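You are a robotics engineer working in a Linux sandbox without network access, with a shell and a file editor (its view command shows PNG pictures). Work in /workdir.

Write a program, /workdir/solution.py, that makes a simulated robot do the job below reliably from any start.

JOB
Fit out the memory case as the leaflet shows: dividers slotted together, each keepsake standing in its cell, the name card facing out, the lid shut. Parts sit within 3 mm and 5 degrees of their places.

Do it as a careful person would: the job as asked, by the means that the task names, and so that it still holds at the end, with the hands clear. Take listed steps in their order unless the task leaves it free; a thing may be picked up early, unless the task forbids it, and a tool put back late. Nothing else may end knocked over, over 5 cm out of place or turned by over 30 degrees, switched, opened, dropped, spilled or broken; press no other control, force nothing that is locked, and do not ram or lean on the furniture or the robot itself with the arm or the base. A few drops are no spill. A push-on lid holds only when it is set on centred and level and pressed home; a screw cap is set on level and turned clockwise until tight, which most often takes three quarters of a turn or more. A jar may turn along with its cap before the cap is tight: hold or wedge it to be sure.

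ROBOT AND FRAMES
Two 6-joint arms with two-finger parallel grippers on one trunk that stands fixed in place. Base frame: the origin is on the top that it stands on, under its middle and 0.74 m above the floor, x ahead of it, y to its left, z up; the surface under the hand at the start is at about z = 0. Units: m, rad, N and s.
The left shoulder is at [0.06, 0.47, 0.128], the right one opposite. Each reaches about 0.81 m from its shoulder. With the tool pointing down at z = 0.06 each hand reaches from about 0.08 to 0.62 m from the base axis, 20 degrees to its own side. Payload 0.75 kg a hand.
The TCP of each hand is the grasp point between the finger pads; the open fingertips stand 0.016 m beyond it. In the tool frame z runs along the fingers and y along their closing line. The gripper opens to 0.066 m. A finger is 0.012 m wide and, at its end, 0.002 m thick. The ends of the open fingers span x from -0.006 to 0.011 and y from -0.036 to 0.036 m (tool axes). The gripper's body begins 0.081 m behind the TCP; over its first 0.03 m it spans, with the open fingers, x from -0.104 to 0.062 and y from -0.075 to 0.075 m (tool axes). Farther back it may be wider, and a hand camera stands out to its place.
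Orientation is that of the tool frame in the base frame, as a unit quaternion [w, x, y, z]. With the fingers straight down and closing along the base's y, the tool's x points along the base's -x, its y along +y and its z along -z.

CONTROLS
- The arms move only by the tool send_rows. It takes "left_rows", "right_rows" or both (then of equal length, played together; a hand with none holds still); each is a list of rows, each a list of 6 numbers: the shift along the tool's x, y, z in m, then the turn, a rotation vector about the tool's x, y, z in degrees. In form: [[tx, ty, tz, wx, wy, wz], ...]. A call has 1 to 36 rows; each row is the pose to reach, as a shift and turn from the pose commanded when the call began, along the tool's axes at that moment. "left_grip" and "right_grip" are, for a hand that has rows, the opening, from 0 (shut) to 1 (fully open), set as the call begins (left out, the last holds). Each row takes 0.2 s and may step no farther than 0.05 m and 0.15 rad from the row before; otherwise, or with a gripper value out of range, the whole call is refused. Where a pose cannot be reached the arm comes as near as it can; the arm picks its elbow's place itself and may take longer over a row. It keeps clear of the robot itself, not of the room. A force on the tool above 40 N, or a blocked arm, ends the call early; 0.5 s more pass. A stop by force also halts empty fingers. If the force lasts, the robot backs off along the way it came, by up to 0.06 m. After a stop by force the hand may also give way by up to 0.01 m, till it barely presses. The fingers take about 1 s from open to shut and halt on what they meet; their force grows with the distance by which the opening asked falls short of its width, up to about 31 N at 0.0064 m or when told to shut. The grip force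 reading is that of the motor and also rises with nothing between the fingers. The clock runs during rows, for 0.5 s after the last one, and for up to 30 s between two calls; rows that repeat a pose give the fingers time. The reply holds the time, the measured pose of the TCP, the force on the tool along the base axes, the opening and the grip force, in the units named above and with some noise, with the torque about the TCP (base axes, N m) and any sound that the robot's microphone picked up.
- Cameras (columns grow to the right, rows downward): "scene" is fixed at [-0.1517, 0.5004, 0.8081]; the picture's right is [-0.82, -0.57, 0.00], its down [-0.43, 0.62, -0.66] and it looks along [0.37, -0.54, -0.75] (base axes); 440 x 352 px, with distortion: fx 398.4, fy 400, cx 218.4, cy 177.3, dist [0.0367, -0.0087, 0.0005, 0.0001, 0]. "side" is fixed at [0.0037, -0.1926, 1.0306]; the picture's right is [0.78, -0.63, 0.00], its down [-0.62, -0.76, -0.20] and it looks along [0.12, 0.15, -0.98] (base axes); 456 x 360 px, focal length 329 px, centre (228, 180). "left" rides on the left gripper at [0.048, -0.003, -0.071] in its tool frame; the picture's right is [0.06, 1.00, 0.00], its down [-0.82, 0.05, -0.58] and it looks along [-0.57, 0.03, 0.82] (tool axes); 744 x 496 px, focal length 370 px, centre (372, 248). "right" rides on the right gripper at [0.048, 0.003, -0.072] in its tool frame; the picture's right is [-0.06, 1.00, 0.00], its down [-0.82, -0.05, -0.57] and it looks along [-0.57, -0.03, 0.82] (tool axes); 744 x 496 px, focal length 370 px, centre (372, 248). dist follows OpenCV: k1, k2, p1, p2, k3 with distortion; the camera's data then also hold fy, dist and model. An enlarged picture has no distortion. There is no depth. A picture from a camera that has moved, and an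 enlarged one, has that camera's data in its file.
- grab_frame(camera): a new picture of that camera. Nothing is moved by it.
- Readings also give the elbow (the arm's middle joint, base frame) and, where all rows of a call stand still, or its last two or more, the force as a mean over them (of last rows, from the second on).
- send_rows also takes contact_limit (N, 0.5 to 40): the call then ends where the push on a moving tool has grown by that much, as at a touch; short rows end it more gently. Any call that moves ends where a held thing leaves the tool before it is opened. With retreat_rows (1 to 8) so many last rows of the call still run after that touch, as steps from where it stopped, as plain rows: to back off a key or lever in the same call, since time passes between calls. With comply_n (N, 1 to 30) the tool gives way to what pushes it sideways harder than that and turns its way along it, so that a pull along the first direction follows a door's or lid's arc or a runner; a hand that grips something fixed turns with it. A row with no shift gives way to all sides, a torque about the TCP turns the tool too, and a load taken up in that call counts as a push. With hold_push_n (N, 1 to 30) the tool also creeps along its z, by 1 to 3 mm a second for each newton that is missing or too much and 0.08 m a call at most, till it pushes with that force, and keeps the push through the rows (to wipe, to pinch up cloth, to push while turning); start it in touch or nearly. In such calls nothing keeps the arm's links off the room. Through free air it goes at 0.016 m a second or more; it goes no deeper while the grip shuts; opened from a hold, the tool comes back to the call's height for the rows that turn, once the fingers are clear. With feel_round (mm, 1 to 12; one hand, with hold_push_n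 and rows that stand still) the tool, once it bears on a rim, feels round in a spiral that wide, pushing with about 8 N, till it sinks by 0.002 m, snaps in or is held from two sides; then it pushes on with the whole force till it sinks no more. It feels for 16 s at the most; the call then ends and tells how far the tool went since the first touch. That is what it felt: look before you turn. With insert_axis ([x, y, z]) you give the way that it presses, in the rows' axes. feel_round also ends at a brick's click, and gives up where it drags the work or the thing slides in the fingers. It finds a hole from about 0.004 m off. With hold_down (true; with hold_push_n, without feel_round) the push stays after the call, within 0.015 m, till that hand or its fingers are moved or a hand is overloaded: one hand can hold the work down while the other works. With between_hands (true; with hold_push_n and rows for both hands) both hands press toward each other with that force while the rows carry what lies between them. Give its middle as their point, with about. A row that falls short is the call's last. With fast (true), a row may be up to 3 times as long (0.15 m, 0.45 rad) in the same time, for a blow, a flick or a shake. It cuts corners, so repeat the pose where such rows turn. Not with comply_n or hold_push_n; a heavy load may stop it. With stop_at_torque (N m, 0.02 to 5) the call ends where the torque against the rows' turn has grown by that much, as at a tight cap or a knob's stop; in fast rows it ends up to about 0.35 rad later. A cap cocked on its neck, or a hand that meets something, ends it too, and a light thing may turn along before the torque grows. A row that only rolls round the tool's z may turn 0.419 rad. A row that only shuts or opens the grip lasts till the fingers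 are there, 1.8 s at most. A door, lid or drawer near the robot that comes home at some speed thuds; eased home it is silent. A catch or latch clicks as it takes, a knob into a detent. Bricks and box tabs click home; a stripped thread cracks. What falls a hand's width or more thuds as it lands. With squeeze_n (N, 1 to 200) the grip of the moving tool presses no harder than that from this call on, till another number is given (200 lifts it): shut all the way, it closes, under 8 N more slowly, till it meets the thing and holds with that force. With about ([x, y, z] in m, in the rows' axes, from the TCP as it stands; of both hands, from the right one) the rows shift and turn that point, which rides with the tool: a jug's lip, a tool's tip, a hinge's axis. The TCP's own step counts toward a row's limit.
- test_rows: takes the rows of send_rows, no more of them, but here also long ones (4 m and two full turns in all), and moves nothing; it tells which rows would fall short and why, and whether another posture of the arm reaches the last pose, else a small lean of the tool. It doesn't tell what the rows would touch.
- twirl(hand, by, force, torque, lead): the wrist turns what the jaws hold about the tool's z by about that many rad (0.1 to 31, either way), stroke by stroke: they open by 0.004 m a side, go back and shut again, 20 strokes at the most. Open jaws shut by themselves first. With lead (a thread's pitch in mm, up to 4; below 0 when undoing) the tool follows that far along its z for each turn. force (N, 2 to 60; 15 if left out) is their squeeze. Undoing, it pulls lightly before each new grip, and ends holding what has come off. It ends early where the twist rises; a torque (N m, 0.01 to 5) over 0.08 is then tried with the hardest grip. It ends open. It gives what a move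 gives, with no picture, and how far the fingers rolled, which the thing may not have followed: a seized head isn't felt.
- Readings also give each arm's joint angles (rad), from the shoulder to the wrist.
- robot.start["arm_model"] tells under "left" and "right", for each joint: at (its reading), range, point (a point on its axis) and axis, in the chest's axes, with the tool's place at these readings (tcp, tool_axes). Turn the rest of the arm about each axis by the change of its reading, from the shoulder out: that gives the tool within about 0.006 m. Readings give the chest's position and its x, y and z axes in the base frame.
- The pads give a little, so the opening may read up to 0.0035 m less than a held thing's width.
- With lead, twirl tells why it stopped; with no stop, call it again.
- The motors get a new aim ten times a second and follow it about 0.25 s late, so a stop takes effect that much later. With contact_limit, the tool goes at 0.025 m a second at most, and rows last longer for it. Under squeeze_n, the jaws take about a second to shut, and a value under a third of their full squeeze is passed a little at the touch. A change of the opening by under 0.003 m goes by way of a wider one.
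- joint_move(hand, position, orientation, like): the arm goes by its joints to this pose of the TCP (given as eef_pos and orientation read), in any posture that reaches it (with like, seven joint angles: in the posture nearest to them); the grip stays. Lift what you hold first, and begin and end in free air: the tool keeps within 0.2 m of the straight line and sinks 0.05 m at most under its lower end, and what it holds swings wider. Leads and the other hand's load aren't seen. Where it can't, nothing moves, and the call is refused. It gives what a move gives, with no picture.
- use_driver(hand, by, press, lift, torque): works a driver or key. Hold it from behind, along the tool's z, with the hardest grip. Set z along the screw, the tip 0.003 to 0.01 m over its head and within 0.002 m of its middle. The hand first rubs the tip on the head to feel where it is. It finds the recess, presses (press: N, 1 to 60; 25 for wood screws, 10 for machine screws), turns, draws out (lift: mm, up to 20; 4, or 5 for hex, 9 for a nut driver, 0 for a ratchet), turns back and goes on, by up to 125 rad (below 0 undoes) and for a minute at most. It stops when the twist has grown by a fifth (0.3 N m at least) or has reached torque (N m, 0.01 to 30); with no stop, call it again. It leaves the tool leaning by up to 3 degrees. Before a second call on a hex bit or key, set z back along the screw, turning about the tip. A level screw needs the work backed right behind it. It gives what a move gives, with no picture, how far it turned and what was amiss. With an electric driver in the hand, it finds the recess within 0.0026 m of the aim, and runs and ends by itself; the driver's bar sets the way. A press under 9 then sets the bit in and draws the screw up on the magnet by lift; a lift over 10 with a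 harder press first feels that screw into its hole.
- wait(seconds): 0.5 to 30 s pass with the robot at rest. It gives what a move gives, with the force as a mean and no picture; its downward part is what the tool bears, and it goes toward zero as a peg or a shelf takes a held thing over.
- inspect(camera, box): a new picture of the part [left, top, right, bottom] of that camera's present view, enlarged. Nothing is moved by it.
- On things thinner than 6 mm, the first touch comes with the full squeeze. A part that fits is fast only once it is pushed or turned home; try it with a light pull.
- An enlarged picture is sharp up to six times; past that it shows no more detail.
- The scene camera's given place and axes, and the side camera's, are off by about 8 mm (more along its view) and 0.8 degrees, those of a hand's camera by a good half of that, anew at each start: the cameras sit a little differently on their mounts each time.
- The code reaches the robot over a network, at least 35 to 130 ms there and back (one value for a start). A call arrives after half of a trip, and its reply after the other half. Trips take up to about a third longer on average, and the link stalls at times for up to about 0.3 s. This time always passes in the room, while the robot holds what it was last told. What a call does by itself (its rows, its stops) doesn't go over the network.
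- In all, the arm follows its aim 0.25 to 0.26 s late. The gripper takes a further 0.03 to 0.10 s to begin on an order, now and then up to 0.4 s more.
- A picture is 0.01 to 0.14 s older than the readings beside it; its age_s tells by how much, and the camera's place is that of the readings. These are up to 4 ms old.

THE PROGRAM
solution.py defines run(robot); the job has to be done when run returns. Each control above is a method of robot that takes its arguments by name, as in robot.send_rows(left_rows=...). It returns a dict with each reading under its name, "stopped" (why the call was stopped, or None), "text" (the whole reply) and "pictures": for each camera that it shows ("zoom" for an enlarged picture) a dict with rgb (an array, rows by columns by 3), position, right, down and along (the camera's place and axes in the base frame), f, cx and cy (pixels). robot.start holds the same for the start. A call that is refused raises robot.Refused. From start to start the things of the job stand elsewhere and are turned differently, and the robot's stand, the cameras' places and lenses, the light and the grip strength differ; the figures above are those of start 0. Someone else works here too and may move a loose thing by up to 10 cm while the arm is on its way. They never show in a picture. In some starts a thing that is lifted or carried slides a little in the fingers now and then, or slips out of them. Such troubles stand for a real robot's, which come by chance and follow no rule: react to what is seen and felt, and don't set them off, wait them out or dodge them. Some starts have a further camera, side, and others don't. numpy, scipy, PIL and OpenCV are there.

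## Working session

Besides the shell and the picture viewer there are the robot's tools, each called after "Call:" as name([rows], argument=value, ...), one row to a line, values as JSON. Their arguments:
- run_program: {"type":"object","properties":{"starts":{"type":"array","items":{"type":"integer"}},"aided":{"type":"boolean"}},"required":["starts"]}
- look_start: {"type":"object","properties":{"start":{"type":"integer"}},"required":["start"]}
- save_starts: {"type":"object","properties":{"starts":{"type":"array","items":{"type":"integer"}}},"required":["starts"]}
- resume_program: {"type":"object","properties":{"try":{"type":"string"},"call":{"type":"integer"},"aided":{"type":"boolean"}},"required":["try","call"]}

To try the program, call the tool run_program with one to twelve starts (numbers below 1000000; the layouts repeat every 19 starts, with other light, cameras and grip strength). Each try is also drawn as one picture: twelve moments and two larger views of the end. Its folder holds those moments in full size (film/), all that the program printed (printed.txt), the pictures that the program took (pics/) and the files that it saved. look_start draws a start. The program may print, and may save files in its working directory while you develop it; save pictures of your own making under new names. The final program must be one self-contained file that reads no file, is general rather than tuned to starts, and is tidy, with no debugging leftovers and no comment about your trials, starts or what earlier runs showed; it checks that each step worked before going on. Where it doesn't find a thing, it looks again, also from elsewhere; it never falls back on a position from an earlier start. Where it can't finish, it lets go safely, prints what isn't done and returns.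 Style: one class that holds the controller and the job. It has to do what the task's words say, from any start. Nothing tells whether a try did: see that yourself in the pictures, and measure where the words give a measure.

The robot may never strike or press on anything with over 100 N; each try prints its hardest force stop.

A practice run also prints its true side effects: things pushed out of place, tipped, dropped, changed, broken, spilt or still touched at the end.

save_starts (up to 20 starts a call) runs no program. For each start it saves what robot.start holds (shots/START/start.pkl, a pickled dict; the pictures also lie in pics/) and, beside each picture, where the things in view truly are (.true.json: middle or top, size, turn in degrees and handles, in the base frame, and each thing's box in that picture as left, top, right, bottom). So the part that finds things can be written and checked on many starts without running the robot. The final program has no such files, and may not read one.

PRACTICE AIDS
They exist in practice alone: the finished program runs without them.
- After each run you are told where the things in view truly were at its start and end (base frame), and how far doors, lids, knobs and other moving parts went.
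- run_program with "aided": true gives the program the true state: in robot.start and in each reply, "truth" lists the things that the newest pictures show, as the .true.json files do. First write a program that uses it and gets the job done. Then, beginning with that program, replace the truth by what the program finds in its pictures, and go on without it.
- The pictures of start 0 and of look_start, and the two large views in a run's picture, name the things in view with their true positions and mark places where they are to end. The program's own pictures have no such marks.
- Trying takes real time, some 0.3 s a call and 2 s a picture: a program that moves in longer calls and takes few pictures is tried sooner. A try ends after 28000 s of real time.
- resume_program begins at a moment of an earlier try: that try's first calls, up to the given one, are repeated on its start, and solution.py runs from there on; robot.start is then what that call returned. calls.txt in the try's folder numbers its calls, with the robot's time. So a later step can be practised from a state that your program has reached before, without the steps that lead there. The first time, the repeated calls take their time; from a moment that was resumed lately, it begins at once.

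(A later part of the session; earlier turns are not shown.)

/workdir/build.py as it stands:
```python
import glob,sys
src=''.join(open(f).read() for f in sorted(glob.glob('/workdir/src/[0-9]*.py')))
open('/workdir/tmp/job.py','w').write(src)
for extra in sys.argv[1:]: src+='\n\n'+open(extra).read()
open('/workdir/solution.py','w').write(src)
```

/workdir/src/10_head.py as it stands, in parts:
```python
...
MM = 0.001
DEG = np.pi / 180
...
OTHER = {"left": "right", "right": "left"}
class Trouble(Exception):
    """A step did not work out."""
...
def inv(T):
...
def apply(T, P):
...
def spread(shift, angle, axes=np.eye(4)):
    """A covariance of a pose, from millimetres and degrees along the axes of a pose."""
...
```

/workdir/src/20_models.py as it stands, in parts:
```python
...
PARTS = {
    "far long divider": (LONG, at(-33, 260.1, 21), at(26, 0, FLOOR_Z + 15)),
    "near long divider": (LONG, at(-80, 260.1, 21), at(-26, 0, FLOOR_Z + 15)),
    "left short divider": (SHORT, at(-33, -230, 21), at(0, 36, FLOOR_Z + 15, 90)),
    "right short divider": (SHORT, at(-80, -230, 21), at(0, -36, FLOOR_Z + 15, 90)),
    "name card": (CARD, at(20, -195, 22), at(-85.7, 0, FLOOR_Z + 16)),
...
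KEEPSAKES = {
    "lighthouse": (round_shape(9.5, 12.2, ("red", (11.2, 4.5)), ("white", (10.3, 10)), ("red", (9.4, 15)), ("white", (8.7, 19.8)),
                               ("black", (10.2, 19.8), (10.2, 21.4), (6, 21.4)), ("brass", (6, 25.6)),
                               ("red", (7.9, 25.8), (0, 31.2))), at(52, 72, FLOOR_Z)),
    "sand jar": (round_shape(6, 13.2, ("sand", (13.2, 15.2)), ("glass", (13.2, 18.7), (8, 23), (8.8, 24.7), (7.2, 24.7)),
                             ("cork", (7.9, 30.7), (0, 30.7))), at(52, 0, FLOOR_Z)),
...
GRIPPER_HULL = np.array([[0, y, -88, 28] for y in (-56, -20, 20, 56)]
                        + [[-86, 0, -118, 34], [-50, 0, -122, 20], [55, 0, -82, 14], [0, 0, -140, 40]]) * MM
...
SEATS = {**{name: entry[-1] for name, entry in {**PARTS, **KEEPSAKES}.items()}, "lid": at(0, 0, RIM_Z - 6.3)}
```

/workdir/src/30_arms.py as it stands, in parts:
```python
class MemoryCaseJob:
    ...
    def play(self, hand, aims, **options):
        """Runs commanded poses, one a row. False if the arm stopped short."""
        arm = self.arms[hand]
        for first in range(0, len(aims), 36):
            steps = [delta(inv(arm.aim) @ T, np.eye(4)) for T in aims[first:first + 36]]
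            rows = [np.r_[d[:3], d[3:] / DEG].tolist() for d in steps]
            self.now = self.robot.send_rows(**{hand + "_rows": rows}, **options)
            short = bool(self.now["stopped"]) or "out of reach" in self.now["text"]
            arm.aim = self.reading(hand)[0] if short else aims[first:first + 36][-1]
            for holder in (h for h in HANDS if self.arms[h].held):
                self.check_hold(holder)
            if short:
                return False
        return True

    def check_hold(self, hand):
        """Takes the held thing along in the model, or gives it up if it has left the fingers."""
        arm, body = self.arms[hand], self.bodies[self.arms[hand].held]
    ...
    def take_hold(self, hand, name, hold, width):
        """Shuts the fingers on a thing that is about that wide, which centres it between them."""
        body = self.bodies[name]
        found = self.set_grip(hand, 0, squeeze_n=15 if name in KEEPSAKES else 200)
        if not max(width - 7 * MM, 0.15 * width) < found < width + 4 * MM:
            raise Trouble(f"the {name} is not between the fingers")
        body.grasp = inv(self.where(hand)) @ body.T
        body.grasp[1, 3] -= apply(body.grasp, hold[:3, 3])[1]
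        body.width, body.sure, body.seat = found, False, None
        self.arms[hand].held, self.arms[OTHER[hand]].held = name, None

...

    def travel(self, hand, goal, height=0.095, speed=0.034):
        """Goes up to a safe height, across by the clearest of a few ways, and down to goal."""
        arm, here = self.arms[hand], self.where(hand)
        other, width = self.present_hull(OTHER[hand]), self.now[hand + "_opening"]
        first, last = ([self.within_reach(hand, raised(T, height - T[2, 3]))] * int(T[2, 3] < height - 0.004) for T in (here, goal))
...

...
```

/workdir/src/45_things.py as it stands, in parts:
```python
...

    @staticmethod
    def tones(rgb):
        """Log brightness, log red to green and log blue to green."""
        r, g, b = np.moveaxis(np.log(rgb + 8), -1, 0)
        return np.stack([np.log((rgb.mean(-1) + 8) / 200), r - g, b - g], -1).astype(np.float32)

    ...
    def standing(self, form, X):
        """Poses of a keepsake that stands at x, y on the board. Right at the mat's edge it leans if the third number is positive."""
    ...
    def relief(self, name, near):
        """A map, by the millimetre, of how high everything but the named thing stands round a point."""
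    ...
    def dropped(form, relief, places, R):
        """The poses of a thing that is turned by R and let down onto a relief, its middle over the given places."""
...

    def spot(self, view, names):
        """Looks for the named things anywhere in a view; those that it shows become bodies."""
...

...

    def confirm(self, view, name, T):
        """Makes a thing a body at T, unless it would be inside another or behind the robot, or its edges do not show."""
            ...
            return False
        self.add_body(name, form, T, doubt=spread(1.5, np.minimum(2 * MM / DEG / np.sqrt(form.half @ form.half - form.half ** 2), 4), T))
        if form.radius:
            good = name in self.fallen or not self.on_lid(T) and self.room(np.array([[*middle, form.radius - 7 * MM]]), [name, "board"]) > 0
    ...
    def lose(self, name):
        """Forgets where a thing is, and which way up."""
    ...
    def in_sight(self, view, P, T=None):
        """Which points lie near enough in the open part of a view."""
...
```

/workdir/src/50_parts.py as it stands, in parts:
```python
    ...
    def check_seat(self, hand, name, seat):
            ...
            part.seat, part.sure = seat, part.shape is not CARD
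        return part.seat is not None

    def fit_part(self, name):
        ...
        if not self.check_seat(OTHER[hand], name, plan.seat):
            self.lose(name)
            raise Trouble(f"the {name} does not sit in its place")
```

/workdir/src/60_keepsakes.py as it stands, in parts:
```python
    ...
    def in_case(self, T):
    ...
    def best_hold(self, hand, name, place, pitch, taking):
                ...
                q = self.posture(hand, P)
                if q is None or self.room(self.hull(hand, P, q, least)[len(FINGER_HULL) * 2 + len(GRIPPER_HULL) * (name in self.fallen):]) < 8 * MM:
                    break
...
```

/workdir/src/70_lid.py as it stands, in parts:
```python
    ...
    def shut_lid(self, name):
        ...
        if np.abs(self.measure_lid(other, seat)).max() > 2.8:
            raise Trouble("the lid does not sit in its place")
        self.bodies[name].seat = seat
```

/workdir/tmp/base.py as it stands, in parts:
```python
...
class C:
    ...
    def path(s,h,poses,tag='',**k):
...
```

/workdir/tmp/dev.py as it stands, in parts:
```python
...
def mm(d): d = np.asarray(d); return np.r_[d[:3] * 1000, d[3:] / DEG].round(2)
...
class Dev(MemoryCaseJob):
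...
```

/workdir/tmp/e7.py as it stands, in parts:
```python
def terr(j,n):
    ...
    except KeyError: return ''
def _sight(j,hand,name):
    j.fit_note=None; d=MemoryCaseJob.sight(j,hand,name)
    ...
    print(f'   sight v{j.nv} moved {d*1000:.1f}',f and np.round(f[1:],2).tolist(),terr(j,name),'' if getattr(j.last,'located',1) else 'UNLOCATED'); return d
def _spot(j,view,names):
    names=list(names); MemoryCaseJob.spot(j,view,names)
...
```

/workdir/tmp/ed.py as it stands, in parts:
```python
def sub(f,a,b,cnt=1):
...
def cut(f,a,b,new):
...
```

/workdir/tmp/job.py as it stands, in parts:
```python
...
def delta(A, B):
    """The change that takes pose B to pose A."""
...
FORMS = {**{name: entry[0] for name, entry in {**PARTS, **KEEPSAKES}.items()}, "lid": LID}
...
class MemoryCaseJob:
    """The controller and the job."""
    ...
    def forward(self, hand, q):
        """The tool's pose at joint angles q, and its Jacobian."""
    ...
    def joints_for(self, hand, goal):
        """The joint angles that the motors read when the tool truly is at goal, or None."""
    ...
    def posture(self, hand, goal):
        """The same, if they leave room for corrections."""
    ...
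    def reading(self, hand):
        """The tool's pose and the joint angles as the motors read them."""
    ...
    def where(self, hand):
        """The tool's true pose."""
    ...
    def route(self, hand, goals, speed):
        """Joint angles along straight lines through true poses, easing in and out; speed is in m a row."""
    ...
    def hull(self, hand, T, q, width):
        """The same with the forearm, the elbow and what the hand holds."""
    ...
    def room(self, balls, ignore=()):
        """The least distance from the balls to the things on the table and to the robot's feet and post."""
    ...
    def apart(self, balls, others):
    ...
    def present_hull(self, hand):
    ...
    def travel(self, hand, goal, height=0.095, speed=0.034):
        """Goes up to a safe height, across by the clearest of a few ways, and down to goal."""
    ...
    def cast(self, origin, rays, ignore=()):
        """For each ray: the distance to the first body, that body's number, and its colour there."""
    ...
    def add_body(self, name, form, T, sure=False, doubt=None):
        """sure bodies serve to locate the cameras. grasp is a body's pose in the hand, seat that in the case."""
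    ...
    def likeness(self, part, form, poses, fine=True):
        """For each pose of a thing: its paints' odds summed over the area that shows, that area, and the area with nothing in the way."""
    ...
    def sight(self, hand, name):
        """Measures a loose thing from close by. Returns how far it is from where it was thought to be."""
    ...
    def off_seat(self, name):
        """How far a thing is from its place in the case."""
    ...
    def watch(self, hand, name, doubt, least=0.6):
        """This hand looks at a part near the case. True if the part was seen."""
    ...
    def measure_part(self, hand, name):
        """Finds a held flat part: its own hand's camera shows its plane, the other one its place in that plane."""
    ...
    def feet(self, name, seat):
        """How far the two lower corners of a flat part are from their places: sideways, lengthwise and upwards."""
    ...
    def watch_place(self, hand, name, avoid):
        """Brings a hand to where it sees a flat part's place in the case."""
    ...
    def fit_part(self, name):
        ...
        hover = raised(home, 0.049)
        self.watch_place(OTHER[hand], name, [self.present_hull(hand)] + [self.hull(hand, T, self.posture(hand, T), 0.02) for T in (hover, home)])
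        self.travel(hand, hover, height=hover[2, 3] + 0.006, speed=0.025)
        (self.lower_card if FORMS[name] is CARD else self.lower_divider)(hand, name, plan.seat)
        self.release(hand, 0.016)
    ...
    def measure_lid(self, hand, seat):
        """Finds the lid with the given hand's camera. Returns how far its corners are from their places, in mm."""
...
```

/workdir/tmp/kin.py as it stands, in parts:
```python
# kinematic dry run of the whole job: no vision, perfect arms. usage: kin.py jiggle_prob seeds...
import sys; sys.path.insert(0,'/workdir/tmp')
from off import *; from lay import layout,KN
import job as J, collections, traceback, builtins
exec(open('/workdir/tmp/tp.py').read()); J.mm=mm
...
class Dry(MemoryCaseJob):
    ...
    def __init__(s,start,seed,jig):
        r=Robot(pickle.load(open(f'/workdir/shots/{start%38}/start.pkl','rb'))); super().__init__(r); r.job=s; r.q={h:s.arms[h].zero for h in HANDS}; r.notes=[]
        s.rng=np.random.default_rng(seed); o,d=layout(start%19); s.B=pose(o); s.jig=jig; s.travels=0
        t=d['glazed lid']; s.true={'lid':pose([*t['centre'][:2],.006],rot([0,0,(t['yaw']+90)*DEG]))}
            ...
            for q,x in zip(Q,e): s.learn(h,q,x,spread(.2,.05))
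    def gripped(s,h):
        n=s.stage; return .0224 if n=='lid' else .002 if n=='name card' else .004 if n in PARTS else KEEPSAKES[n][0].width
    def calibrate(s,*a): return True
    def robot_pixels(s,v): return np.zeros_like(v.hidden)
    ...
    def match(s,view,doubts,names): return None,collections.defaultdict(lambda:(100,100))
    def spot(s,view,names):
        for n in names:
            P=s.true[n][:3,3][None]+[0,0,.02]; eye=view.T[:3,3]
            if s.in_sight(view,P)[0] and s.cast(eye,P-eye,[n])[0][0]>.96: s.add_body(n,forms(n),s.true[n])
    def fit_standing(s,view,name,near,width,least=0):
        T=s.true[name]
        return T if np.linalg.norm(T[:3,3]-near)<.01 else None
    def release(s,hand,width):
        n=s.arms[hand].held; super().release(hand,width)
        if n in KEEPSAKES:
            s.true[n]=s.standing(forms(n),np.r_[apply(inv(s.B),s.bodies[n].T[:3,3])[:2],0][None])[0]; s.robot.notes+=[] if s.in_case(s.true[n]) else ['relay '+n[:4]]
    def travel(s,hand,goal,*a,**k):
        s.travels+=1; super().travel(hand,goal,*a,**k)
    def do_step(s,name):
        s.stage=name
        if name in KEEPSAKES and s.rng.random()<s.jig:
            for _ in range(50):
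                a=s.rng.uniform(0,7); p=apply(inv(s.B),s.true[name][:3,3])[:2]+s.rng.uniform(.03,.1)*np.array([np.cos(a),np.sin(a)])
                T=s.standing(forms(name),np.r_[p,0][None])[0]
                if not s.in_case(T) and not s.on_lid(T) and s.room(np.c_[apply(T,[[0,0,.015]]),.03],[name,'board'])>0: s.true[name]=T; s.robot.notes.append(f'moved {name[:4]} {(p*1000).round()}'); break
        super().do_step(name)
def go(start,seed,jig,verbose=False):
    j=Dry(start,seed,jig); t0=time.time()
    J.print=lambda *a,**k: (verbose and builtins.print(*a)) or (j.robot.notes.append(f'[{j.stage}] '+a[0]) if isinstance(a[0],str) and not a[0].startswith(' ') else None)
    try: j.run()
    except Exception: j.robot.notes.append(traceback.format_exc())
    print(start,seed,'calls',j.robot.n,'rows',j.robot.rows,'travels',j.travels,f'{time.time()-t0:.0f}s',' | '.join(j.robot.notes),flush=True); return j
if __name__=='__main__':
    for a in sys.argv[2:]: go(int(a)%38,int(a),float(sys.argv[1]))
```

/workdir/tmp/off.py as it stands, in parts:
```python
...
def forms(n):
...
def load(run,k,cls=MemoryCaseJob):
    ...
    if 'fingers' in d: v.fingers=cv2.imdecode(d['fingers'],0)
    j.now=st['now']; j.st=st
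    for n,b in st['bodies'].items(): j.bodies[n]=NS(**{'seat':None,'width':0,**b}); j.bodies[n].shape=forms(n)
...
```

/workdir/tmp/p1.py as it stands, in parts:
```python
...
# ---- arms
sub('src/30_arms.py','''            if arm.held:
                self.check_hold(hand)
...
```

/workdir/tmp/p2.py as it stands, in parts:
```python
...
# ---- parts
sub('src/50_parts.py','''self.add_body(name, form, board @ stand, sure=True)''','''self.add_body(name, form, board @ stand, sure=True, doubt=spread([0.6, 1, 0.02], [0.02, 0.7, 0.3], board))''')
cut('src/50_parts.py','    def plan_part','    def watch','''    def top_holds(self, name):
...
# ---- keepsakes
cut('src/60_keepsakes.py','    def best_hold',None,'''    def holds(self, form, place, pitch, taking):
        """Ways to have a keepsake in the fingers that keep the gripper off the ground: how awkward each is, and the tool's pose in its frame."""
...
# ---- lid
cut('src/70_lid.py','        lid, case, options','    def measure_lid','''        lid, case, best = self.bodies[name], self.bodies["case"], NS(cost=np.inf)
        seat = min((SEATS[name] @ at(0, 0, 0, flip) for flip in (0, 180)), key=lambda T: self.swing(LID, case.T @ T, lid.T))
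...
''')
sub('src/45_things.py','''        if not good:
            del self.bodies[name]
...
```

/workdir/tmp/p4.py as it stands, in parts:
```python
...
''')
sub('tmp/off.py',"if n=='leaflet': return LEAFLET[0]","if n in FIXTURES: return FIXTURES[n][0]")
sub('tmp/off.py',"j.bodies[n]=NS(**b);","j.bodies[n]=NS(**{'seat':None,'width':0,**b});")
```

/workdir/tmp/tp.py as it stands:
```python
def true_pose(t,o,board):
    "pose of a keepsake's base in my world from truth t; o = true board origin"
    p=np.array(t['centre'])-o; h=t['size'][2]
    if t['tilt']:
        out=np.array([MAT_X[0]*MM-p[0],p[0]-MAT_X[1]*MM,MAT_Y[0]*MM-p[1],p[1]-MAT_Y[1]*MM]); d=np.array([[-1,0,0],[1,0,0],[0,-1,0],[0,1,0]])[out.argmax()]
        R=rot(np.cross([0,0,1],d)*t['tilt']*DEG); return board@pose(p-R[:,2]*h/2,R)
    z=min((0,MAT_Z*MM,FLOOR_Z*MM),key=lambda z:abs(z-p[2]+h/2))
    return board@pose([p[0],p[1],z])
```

```bash
cd /workdir && cat > tmp/p3.py <<'EOF'
import sys; sys.path.insert(0,'/workdir/tmp')
from ed import *
sub('src/60_keepsakes.py',' + len(GRIPPER_HULL) * (name in self.fallen):]',':]')
sub('src/45_things.py','''        self.add_body(name, form, T, doubt=spread(1.5, np.minimum(2 * MM / DEG / np.sqrt(form.half @ form.half - form.half ** 2), 4), T))
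''','''        self.add_body(name, form, T, doubt=self.loose_doubt(form, T))
''')
sub('src/45_things.py','''    def confirm(self''','''    @staticmethod
    def loose_doubt(form, T):
        return spread(1.5, np.minimum(2 * MM / DEG / np.sqrt(form.half @ form.half - form.half ** 2), 4), T)

    def confirm(self''')
sub('src/50_parts.py','''            self.lose(name)
            raise Trouble(f"the {name} does not sit''','''            raise Trouble(f"the {name} does not sit''')
sub('src/50_parts.py','''        return part.seat is not None
''','''            return True
        self.fallen[name], part.doubt = part.T, self.loose_doubt(part.shape, part.T)
        return False
''')
sub('src/30_arms.py','''< found < width + 4 * MM:
''','''< found < width + 4 * MM:
            if not self.arms[OTHER[hand]].held:
                self.lose(name)
''')
sub('src/70_lid.py','''            raise Trouble("the lid does not sit''','''            self.lose(name)
            raise Trouble("the lid does not sit''')
# dry run
cut('tmp/kin.py','    def gripped','    def calibrate','''    def gripped(s,h): return s.want
    def take_hold(s,hand,name,hold,width): s.want=width; super().take_hold(hand,name,hold,width)
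''')
cut('tmp/kin.py','    def spot','    def travel','''    def spot(s,view,names):
        for n in names:
            if n in PARTS and n not in s.fallen: continue
            P=apply(s.true[n],forms(n).middle)[None]+[0,0,.005]; eye=view.T[:3,3]
            if s.in_sight(view,P)[0] and s.cast(eye,P-eye,[n])[0][0]>.96: s.add_body(n,forms(n),s.true[n],doubt=spread(1,1))
    def patch(s,*a): return None
    def fit_keepsake(s,part,name,near,before): s.ok=np.linalg.norm(apply(s.true[name],forms(name).middle)-near)<.02; return s.true[name]
    def evidence(s,*a): return s.ok
    def release(s,hand,width,**k):
        n=s.arms[hand].held; T=n and s.bodies[n].T; super().release(hand,width,**k)
        if n in KEEPSAKES:
            tilt=round(np.degrees(np.arccos(min(T[2,2],1))))
            s.true[n]=s.standing(forms(n),np.r_[apply(inv(s.B),T[:3,3])[:2],0][None])[0] if tilt<50 else T; s.robot.notes+=[] if s.in_case(s.true[n]) else [f'relay {n[:4]} {hand[0]} {tilt}']
    def hand_over(s,name,plan): s.robot.notes.append(f'handover {plan.hand[0]}'); super().hand_over(name,plan)
    def plan_keepsake(s,n):
        t=time.time()
        try: return super().plan_keepsake(n)
        finally:
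            if time.time()-t>5: s.robot.notes.append(f'(plan {time.time()-t:.0f}s)')
    def plan_part(s,n):
        t=time.time()
        try: return super().plan_part(n)
        finally:
            if time.time()-t>5: s.robot.notes.append(f'(plan {time.time()-t:.0f}s)')
    def take(s,hand,name,*a,**k):
        super().take(hand,name,*a,**k)
        if name not in s.fallen and s.rng.random()<s.drops:
            f=forms(name); u=s.rng.random(); p=(s.bodies[name].T[:2,3]*u+(s.B@SEATS[name])[:2,3]*(1-u))+s.rng.normal(0,.015,2); near=np.r_[p,0]
            s.arms[hand].held=None; s.lose(name); rel=s.relief(name,near)
            tilt=(s.rng.choice([0,90,90,90,130 if name in('buoy','larch cone') else 180]) if f.radius else 0 if name=='lid' else s.rng.choice([90,-90]))
            R=Rotation.from_euler('ZY',[s.rng.uniform(0,360,300),np.full(300,tilt)][0][:,None]*[1,0]+[0,tilt],degrees=True).as_matrix()
            P=s.dropped(f,rel,p+s.rng.normal(0,.012,(300,2)),R); z=(P[:,:3]@[*f.middle,1])[:,2]; T=P[np.argmin(z.round(3))]
            s.true[name]=T; s.robot.notes.append(f'DROP {name[:9]} {tilt} at {(apply(inv(s.B)@T,f.middle)*1000).round()} az {np.degrees(np.arctan2(T[1,2],T[0,2])):.0f}')
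            raise Trouble('dropped')
''')
sub('tmp/kin.py','s.jig=jig;','s.jig=jig; s.drops=float(os.environ.get("DROPS",0));')
sub('tmp/kin.py','import job as J,','import os, job as J,')
sub('tmp/kin.py',"        super().do_step(name)","""        try: super().do_step(name)
        except Trouble:
            if not s.drops: raise
            s.robot.notes.append('FAILED'); s.bodies.pop(name,None); s.add_body(name,forms(name),s.B@SEATS[name]); s.bodies[name].seat=SEATS[name]""")
sub('tmp/kin.py',"and not a[0].startswith(' ')","and not a[0].startswith(' ') and 'dropped' not in a[0] and f'[{j.stage}] '+a[0]!=j.robot.notes[-1:][0:1] and f'[{j.stage}] '+a[0] not in j.robot.notes")
sub('tmp/off.py',"j.now=st['now']; j.st=st","j.now=st['now']; j.st=st; j.fallen=dict(st.get('fallen',{}))")
EOF
python3 tmp/p3.py && python3 build.py && export OMP_NUM_THREADS=1 OPENBLAS_NUM_THREADS=1 && (python3 tmp/kin.py 0 0 1 2 3 4 5 6 7 8 9 > tmp/k1.txt 2>&1 & python3 tmp/kin.py 0 10 11 12 13 14 15 16 17 18 > tmp/k2.txt 2>&1; wait; cat tmp/k1.txt tmp/k2.txt | cut -c1-400)
```

```text
0 0 calls 244 rows 1228 travels 59 32s (plan 6s) | relay shel l 0
1 1 calls 229 rows 1150 travels 55 23s 
2 2 calls 248 rows 1305 travels 62 38s (plan 8s) | relay shel l 0
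3 3 calls 244 rows 1287 travels 59 30s relay shel r 0
4 4 calls 230 rows 1199 travels 56 28s 
5 5 calls 231 rows 1223 travels 57 25s 
6 6 calls 244 rows 1273 travels 58 25s relay ligh r 0
7 7 calls 229 rows 1175 travels 55 25s 
8 8 calls 235 rows 1287 travels 61 27s 
9 9 calls 230 rows 1252 travels 56 28s 
10 10 calls 248 rows 1285 travels 63 29s (plan 5s) | relay shel r 0
11 11 calls 241 rows 1227 travels 56 27s relay shel l 0
12 12 calls 228 rows 1146 travels 54 23s 
13 13 calls 229 rows 1190 travels 55 25s 
14 14 calls 231 rows 1215 travels 57 26s 
15 15 calls 242 rows 1245 travels 56 34s (plan 5s) | relay shel l 0
16 16 calls 226 rows 1165 travels 52 24s 
17 17 calls 246 rows 1324 travels 61 28s relay shel l 0
18 18 calls 243 rows 1313 travels 58 29s relay ligh l 0
```

```bash
cd /workdir && export OMP_NUM_THREADS=1 OPENBLAS_NUM_THREADS=1 DROPS=0.5 && (timeout 560 python3 tmp/kin.py 0 0 1 2 3 > tmp/k1.txt 2>&1 & timeout 560 python3 tmp/kin.py 0 10 11 16 18 > tmp/k2.txt 2>&1; wait; cat tmp/k1.txt tmp/k2.txt | sed 's/| DROP/\n   DROP/g' | cut -c1-300)
```

```text
0 0 calls 422 rows 2229 travels 100 113s DROP far long  -90 at [-35. 224.  20.] az -1 | handover l 
   DROP right sho -90 at [ -37. -148.    8.] az -92 | handover r | (plan 7s) 
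   DROP shell 180 at [131.  -3.  17.] az 109 | (plan 9s) | relay shel r 90 | relay shel l 0 
   DROP compass 90 at [ 58. -48.  41.] az -76 | (plan 15s) | relay comp r 15 
   DROP pebble 180 at [-125.   46.   12.] az 165 | (plan 12s) | relay pebb r 130 | relay pebb l 45 
   DROP reel 90 at [  -6. -136.   21.] az 36 | relay reel r 30 
   DROP larch con 90 at [ -57. -275.   21.] az 165 | relay larc r 0 
   DROP name card -90 at [ -32. -143.    7.] az 64 | [name card] Mishap: no hand can take the name card to its place. | FAILED
1 1 calls 192 rows 1106 travels 65 47s DROP right sho 90 at [-104. -191.    8.] az -179 | handover r | [right short divider] Mishap: the left hand has no clear way. | handover r | handover r | handover r | handover r | FAILED | Traceback (most recent call last):
  File "/workdir/tmp/kin.py", line 103, in go
    try: j.run()
         ~~~~~^^
  File "/workdir/tmp/job.py", line 1847, in run
    self.do_step(self.to_do()[0])
    ~~~~~~~~~~~~^^^^^^^^^^^^^^^^^
  File "/workdir/tmp/kin.py", line 96, in do_step
    try: super().do_step(name)
         ~~~~~~~~~~~~~~~^^^^^^
  File "/workdir/tmp/job.py", line 1834, in do_step
    return step(name)
  File "/workdir/tmp/job.py", line 1740, in stand_keepsake
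    plan = self.come_over(name, self.plan_keepsake)
  File "/workdir/tmp/job.py", line 1383, in come_over
    self.park(OTHER[plan.hand])
    ~~~~~~~~~^^^^^^^^^^^^^^^^^^
  File "/workdir/tmp/job.py", line 644, in park
    self.travel(hand, self.parking(hand))
    ~~~~~~~~~~~^^^^^^^^^^^^^^^^^^^^^^^^^^
  File "/workdir/tmp/kin.py", line 88, in travel
    s.travels+=1; super().travel(hand,goal,*a,**k)
                  ~~~~~~~~~~~~~~^^^^^^^^^^^^^^^^^^
  File "/workdir/tmp/job.py", line 626, in travel
    balls = self.hull(hand, T, q, width)
  File "/workdir/tmp/job.py", line 562, in hull
    return np.vstack([self.gripper_hull(T, width), np.c_[forearm, [0.045] * 6 + [0.085]], self.load_hull(hand, T)])
                                                                                          ~~~~~~~~~~~~~~^^^^^^^^^
  File "/workdir/tmp/job.py", line 569, in load_hull
    return np.c_[apply(T @ body.grasp, points), np.full(len(points), MM)]
                       ~~^~~~~~~~~~~~
ValueError: matmul: Input operand 1 does not have enough dimensions (has 0, gufunc core with signature (n?,k),(k,m?)->(n?,m?) requires 1)

2 2 calls 404 rows 2042 travels 103 271s DROP far long  90 at [48. -0. 37.] az 8 | handover l 
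   DROP near long -90 at [-110.  162.    8.] az -176 | handover l 
   DROP right sho -90 at [  3. -59.  43.] az 63 | handover l 
   DROP sand jar 90 at [131. -48.  19.] az 71 | (plan 7s) | relay sand l 15 | (plan 8s) 
   DROP shell 90 at [118.  68.  23.] az 9 | (plan 6s) | relay shel l 15 
   DROP pebble 90 at [-10.  17.  28.] az 48 | (plan 25s) | [pebble] Mishap: no hand can take the pebble to its cell. | (plan 22s) | (plan 23s) | (plan 23s) | (plan 19s) | FAILED 
   DROP buoy 90 at [  36. -238.   21.] az -78 | relay buoy r 0 
   DROP reel 90 at [ -36. -152.   21.] az -41 | relay reel r 0 
   DROP larch con 0 at [99. 42. 22.] az 0 | (plan 12s) | [larch cone] Mishap: no hand can take the larch cone to its cell. | (plan 12s) | (plan 12s) | (plan 14s) | (plan 12s) | FAILED 
   DROP name card 90 at [  12. -149.    7.] az 180 | [name card] Mishap: no hand can take the name card to its place. | FAILED 
   DROP lid 0 at [39. 58. 67.] az 0
10 10 calls 367 rows 1876 travels 87 164s DROP far long  -90 at [-60. 226.  19.] az 177 | [far long divider] Mishap: no hand can take the far long divider to its place. | FAILED 
   DROP right sho -90 at [ -69. -140.    8.] az -85 | handover r 
   DROP sand jar 90 at [56. -9. 24.] az -110 | (plan 17s) | [sand jar] Mishap: no hand can take the sand jar to its cell. | (plan 19s) | (plan 18s) | (plan 17s) | (plan 18s) | FAILED | (plan 5s) | relay shel r 0 
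   DROP shell 90 at [ 102. -150.   23.] az -118 | relay shel r 0 
   DROP compass 90 at [ 141. -137.   23.] az 69 | relay comp r 0 
   DROP buoy 90 at [ -53. -151.   21.] az 120 | relay buoy r 15 
   DROP larch con 90 at [-124.  -61.   15.] az -25 | relay larc r 15 
   DROP lid 0 at [ 95. 251.  24.] az 0
11 11 calls 326 rows 1761 travels 76 158s DROP far long  -90 at [-27. 264.  20.] az -2 | handover l 
   DROP right sho 90 at [ -70. -195.   16.] az 78 | [right short divider] Mishap: no hand can take the right short divider to its place. | FAILED 
   DROP sand jar 90 at [ 50. -66.  24.] az 77 | (plan 17s) | [sand jar] Mishap: no hand can take the sand jar to its cell. | (plan 16s) | (plan 19s) | (plan 18s) | (plan 17s) | FAILED | (plan 6s) 
   DROP shell 0 at [166.  73.  17.] az 0 
   DROP reel 90 at [-130.  -97.   15.] az 72 | relay reel l 30 
   DROP larch con 90 at [-108.  -14.   20.] az -20 | relay larc r 30 
   DROP name card -90 at [ -14. -192.    7.] az -48 | handover r
16 16 calls 336 rows 1655 travels 73 80s DROP lighthous 90 at [51. -0. 23.] az -179 | (plan 15s) | relay ligh r 15 
   DROP sand jar 90 at [-134. -162.   13.] az 14 | relay sand r 15 
   DROP compass 90 at [  75. -311.   23.] az 134 | relay comp r 0 
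   DROP buoy 0 at [  -0. -269.   21.] az 0 
   DROP reel 0 at [-43. -11.  24.] az 0 | (plan 14s) 
   DROP film tub 90 at [ 110. -199.   22.] az -162 | relay film r 0 
   DROP name card 90 at [ -18. -142.    7.] az 70 | [name card] Mishap: no hand can take the name card to its place. | FAILED
18 18 calls 418 rows 2140 travels 94 132s DROP far long  90 at [12.  5. 13.] az -24 | handover r 
   DROP near long 90 at [-40.  -1.  35.] az -170 
   DROP left shor 90 at [  2. -12.  13.] az 176 | [left short divider] Mishap: no hand can take the left short divider to its place. | FAILED 
   DROP right sho 90 at [-38. -96.  52.] az 135 | handover r 
   DROP lighthous 90 at [-98.  52.  18.] az 56 | [lighthouse] Mishap: no hand can take the lighthouse to its cell. | FAILED 
   DROP sand jar 180 at [ 196. -185.   15.] az 151 | relay sand r 90 | relay sand r 0 
   DROP shell 90 at [186. -31.  22.] az 30 | (plan 5s) | relay shel l 45 
   DROP pebble 180 at [  95. -195.   15.] az -147 | (plan 7s) | relay pebb r 90 | relay pebb r 0 
   DROP reel 180 at [ 200. -357.   13.] az 62 | (plan 7s) | relay reel r 90 | relay reel r 0 
   DROP film tub 90 at [  0. -26.  43.] az 90 | (plan 17s) | relay film l 0
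```

```bash
cd /workdir && export OMP_NUM_THREADS=1 OPENBLAS_NUM_THREADS=1 DROPS=0.5 && cat > tmp/t30.py <<'EOF'
import sys; sys.path.insert(0,'/workdir/tmp')
from kin import *
old=Dry.travel
def tr(s,hand,goal,*a,**k):
    try: old(s,hand,goal,*a,**k)
    except Trouble:
        print(''.join(traceback.format_stack()[-3:-1])); print(s.where(hand),goal,s.reading(hand)[1],s.joints_for(hand,goal),s.where(OTHER[hand]))
        path=s.route(hand,[goal],.034); other=s.present_hull(OTHER[hand])
        for q in path:
            T=s.forward(hand,q)[0]; b=s.hull(hand,T,q,.066); print(q,T[:3,3],round(s.room(b,[s.arms[hand].held]),3),round(s.apart(b,other),3))
        raise SystemExit
Dry.travel=tr
go(1,1,0)
EOF
python3 tmp/t30.py
```

```text
  File "/workdir/tmp/job.py", line 1834, in do_step
    return step(name)
  File "/workdir/tmp/job.py", line 1630, in fit_part
    self.travel(hand, hover, height=hover[2, 3] + 0.006, speed=0.025)

[[ 0.5    0.613  0.612  0.222]
 [ 0.866 -0.353 -0.354 -0.001]
 [-0.001  0.707 -0.707  0.172]
 [ 0.     0.     0.     1.   ]] [[-1.     0.     0.     0.269]
 [ 0.     1.     0.    -0.051]
 [ 0.     0.    -1.     0.088]
 [ 0.     0.     0.     1.   ]] [ 1.487  0.198  1.75  -0.827  0.895 -0.195] [1.202 0.806 0.827 0.009 1.542 1.177] [[-0.58  -0.779  0.238  0.173]
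 [-0.72   0.627  0.298 -0.168]
 [-0.381  0.001 -0.924  0.126]
 [ 0.     0.     0.     1.   ]]
[ 1.487  0.198  1.75  -0.827  0.895 -0.195] [0.214 0.008 0.156] 0.063 0.075
[ 1.483  0.218  1.722 -0.8    0.919 -0.141] [0.215 0.006 0.153] 0.062 0.068
[ 1.478  0.238  1.692 -0.773  0.944 -0.087] [0.217 0.004 0.15 ] 0.061 0.062
[ 1.472  0.26   1.661 -0.743  0.969 -0.031] [0.218 0.002 0.147] 0.061 0.053
[ 1.464  0.283  1.627 -0.711  0.995  0.027] [0.22  0.    0.144] 0.06 0.042
[ 1.456  0.307  1.59  -0.676  1.023  0.088] [ 0.222 -0.002  0.141] 0.058 0.03
[ 1.446  0.333  1.55  -0.638  1.053  0.154] [ 0.224 -0.004  0.137] 0.053 0.019
[ 1.434  0.361  1.507 -0.597  1.085  0.222] [ 0.226 -0.007  0.133] 0.048 0.009
[ 1.421  0.391  1.461 -0.554  1.118  0.294] [ 0.228 -0.01   0.129] 0.044 0.001
[ 1.406  0.422  1.412 -0.508  1.153  0.368] [ 0.23  -0.012  0.124] 0.04 -0.003
[ 1.389  0.454  1.361 -0.461  1.188  0.443] [ 0.233 -0.015  0.12 ] 0.031 -0.001
[ 1.372  0.487  1.31  -0.413  1.224  0.52 ] [ 0.235 -0.018  0.115] 0.023 0.006
[ 1.354  0.521  1.258 -0.364  1.259  0.595] [ 0.238 -0.021  0.111] 0.015 0.016
[ 1.336  0.554  1.207 -0.317  1.294  0.669] [ 0.24  -0.024  0.106] 0.01 0.029
[ 1.317  0.586  1.157 -0.271  1.328  0.74 ] [ 0.242 -0.027  0.102] 0.006 0.041
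[ 1.3    0.618  1.109 -0.228  1.36   0.808] [ 0.244 -0.03   0.097] 0.004 0.035
[ 1.283  0.648  1.063 -0.187  1.39   0.872] [ 0.247 -0.032  0.093] 0.002 0.031
[ 1.267  0.677  1.019 -0.148  1.419  0.931] [ 0.249 -0.034  0.09 ] 0.001 0.029
[ 1.253  0.705  0.978 -0.113  1.446  0.986] [ 0.25  -0.037  0.086] 0.002 0.028
[ 1.239  0.731  0.939 -0.08   1.471  1.037] [ 0.252 -0.039  0.083] 0.002 0.028
[ 1.226  0.756  0.901 -0.049  1.495  1.086] [ 0.254 -0.041  0.08 ] 0.001 0.03
[ 1.214  0.781  0.864 -0.019  1.519  1.132] [ 0.255 -0.042  0.077] 0.0 0.031
[1.202 0.806 0.827 0.009 1.542 1.177] [ 0.257 -0.044  0.074] -0.0 0.034
```

```bash
cd /workdir && cat > tmp/p4.py <<'EOF'
import sys; sys.path.insert(0,'/workdir/tmp')
from ed import *
cut('src/50_parts.py','        self.watch_place(OTHER[hand], name, [self.present_hull(hand)]','        (self.lower_card','''        self.travel(hand, hover, height=hover[2, 3] + 0.006, speed=0.025)
        self.watch_place(OTHER[hand], name, [self.hull(hand, T, self.posture(hand, T), 0.02) for T in (hover, home)])
''')
cut('tmp/aid.py','def _sight','def _spot','''def _evidence(j,part,name,T,least):
    t,s,w=(v[0] for v in j.likeness(part,FORMS[name],T[None])); j.fit_note=name,t,t/max(s,1),s/max(w,1); return MemoryCaseJob.evidence(j,part,name,T,least)
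def tilt_of(j,n): return round(np.degrees(np.arccos(np.clip(j.bodies[n].T[2,2],-1,1)))) if n in j.bodies else None
def _sight(j,hand,name):
    j.fit_note=None; d=MemoryCaseJob.sight(j,hand,name)
    f=j.fit_note
    print(f'   sight v{j.nv} moved {d*1000:.1f}',np.round(f[1:],2).tolist() if f else getattr(j.last,'support',{}).get(name),'tilt',tilt_of(j,name),'off',round(j.off_seat(name)*1000,1),terr(j,name) or '','' if getattr(j.last,'located',1) else 'UNLOCATED'); return d
def _take_hold(j,hand,name,hold,width):
    off=mm(delta(j.where(hand),j.bodies[name].T@hold))
    try: MemoryCaseJob.take_hold(j,hand,name,hold,width)
    finally: print('   grasp',hand,round(j.now[hand+'_opening']*1000,1),'of',round(width*1000,1),j.now[hand+'_grasp_force'],off,'pitch',round(np.degrees(np.arccos(-hold[2,2]))),'call',j.robot.n)
def _watch(j,hand,name,*a,**k):
    r=MemoryCaseJob.watch(j,hand,name,*a,**k); j.sup=j.last.support[name].round(); 
    if not r: print('      NOT SEEN',j.sup,'located',j.last.located,'v',j.nv)
    return r
def _measure(j,hand,name):
    g=j.bodies[name].grasp; MemoryCaseJob.measure_part(j,hand,name); print('      change',mm(delta(inv(g)@j.bodies[name].grasp,np.eye(4))).round(1),end='')
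def _feet(j,name,seat):
    o=MemoryCaseJob.feet(j,name,seat); print('      ',o.round(1).tolist(),j.sup,'c',j.robot.n,'v',j.nv); return o
def _mlid(j,hand,seat):
    o=MemoryCaseJob.measure_lid(j,hand,seat); print('      ',o.round(1).tolist(),j.sup,'c',j.robot.n,'v',j.nv); return o
def _release(j,hand,width,**k):
    n=j.arms[hand].held
    if n in KEEPSAKES: print('   put',(apply(inv(j.bodies['case'].T@SEATS[n]),j.bodies[n].T[:3,3])*1000).round(1),'tilt',tilt_of(j,n),round(j.now[hand+'_opening']*1000,1),j.now[hand+'_ft_force'],'call',j.robot.n)
    MemoryCaseJob.release(j,hand,width,**k)
Dev.evidence=_evidence; Dev.take_hold=_take_hold; Dev.watch=_watch; Dev.measure_part=_measure; Dev.feet=_feet; Dev.measure_lid=_mlid; Dev.release=_release
''')
EOF
python3 tmp/p4.py && python3 build.py && grep -n "print(" tmp/job.py; export OMP_NUM_THREADS=1 OPENBLAS_NUM_THREADS=1; (python3 tmp/kin.py 0 0 1 2 3 4 5 6 7 8 9 > tmp/k1.txt 2>&1 & python3 tmp/kin.py 0 10 11 12 13 14 15 16 17 18 > tmp/k2.txt 2>&1; wait; cat tmp/k1.txt tmp/k2.txt | cut -c1-400); python3 build.py tmp/dev.py tmp/aid.py tmp/e7.py
```

```text
0 0 calls 244 rows 1228 travels 59 32s (plan 6s) | relay shel l 0
1 1 calls 229 rows 1150 travels 55 26s 
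2 2 calls 248 rows 1305 travels 62 37s (plan 8s) | relay shel l 0
3 3 calls 244 rows 1287 travels 59 28s relay shel r 0
4 4 calls 230 rows 1199 travels 56 29s 
5 5 calls 231 rows 1223 travels 57 23s 
6 6 calls 244 rows 1273 travels 58 23s relay ligh r 0
7 7 calls 229 rows 1175 travels 55 24s 
8 8 calls 235 rows 1287 travels 61 26s 
9 9 calls 230 rows 1252 travels 56 25s 
10 10 calls 248 rows 1285 travels 63 27s relay shel r 0
11 11 calls 241 rows 1227 travels 56 28s (plan 5s) | relay shel l 0
12 12 calls 228 rows 1146 travels 54 22s 
13 13 calls 229 rows 1190 travels 55 24s 
14 14 calls 231 rows 1215 travels 57 26s 
15 15 calls 242 rows 1245 travels 56 38s (plan 6s) | relay shel l 0
16 16 calls 226 rows 1165 travels 52 22s 
17 17 calls 246 rows 1324 travels 61 31s relay shel l 0
18 18 calls 243 rows 1313 travels 58 26s relay ligh l 0Traceback (most recent call last):
  File "/workdir/tmp/p4.py", line 6, in <module>
    cut('tmp/aid.py','def _sight','def _spot','''def _evidence(j,part,name,T,least):
    ~~~^^^^^^^^^^^^^^^^^^^^^^^^^^^^^^^^^^^^^^^^^^^^^^^^^^^^^^^^^^^^^^^^^^^^^^^^^^^^^
        t,s,w=(v[0] for v in j.likeness(part,FORMS[name],T[None])); j.fit_note=name,t,t/max(s,1),s/max(w,1); return MemoryCaseJob.evidence(j,part,name,T,least)
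        ^^^^^^^^^^^^^^^^^^^^^^^^^^^^^^^^^^^^^^^^^^^^^^^^^^^^^^^^^^^^^^^^^^^^^^^^^^^^^^^^^^^^^^^^^^^^^^^^^^^^^^^^^^^^^^^^^^^^^^^^^^^^^^^^^^^^^^^^^^^^^^^^^^^^^^^
    ...<23 lines>...
    Dev.evidence=_evidence; Dev.take_hold=_take_hold; Dev.watch=_watch; Dev.measure_part=_measure; Dev.feet=_feet; Dev.measure_lid=_mlid; Dev.release=_release
    ^^^^^^^^^^^^^^^^^^^^^^^^^^^^^^^^^^^^^^^^^^^^^^^^^^^^^^^^^^^^^^^^^^^^^^^^^^^^^^^^^^^^^^^^^^^^^^^^^^^^^^^^^^^^^^^^^^^^^^^^^^^^^^^^^^^^^^^^^^^^^^^^^^^^^^^^^^
    ''')
    ^^^^
  File "/workdir/tmp/ed.py", line 5, in cut
    f='/workdir/'+f; s=open(f).read(); i=s.index(a); k=len(s) if b is None else s.index(b,i+1); open(f,'w').write(s[:i]+new+s[k:])
                                         ~~~~~~~^^^
ValueError: substring not found
```

```bash
cd /workdir && grep -l "def _sight" tmp/*.py; python3 - <<'EOF'
s=open('/workdir/tmp/p4.py').read()
i=s.index("cut('src/50_parts.py'"); k=s.index("cut('tmp/aid.py'")
s=s[:i]+s[k:].replace("cut('tmp/aid.py'","cut('tmp/e7.py'")
exec(s)
EOF
python3 build.py; grep -n "print(" tmp/job.py; export OMP_NUM_THREADS=1 OPENBLAS_NUM_THREADS=1; (python3 tmp/kin.py 0 0 2 3 6 8 > tmp/k1.txt 2>&1 & python3 tmp/kin.py 0 11 16 17 18 13 > tmp/k2.txt 2>&1; wait; cat tmp/k1.txt tmp/k2.txt | cut -c1-400); python3 build.py tmp/dev.py tmp/aid.py tmp/e7.py
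```

```text
tmp/e7.py
tmp/p4.py
1836:                print(f"Mishap: {trouble}.")
1849:            print(f"Stopped: {trouble}. Not done: {', '.join(self.to_do())}.")
1855:            print(f"The hands are not parked: {trouble}.")
0 0 calls 244 rows 1228 travels 59 32s (plan 6s) | relay shel l 0
2 2 calls 248 rows 1305 travels 62 38s (plan 8s) | relay shel l 0
3 3 calls 244 rows 1287 travels 59 27s relay shel r 0
6 6 calls 244 rows 1273 travels 58 24s relay ligh r 0
8 8 calls 235 rows 1287 travels 61 24s 
11 11 calls 241 rows 1227 travels 56 27s relay shel l 0
16 16 calls 226 rows 1165 travels 52 23s 
17 17 calls 246 rows 1324 travels 61 29s relay shel l 0
18 18 calls 243 rows 1313 travels 58 24s relay ligh l 0
13 13 calls 229 rows 1190 travels 55 24s 
```

```bash
cd /workdir && python3 build.py tmp/dev.py tmp/aid.py tmp/e7.py && python3 -c "import ast;ast.parse(open('solution.py').read());print('ok')" && ls runs | tail -4
```

```text
ok
019_start13
019_start14
020_start12
020_start15
```

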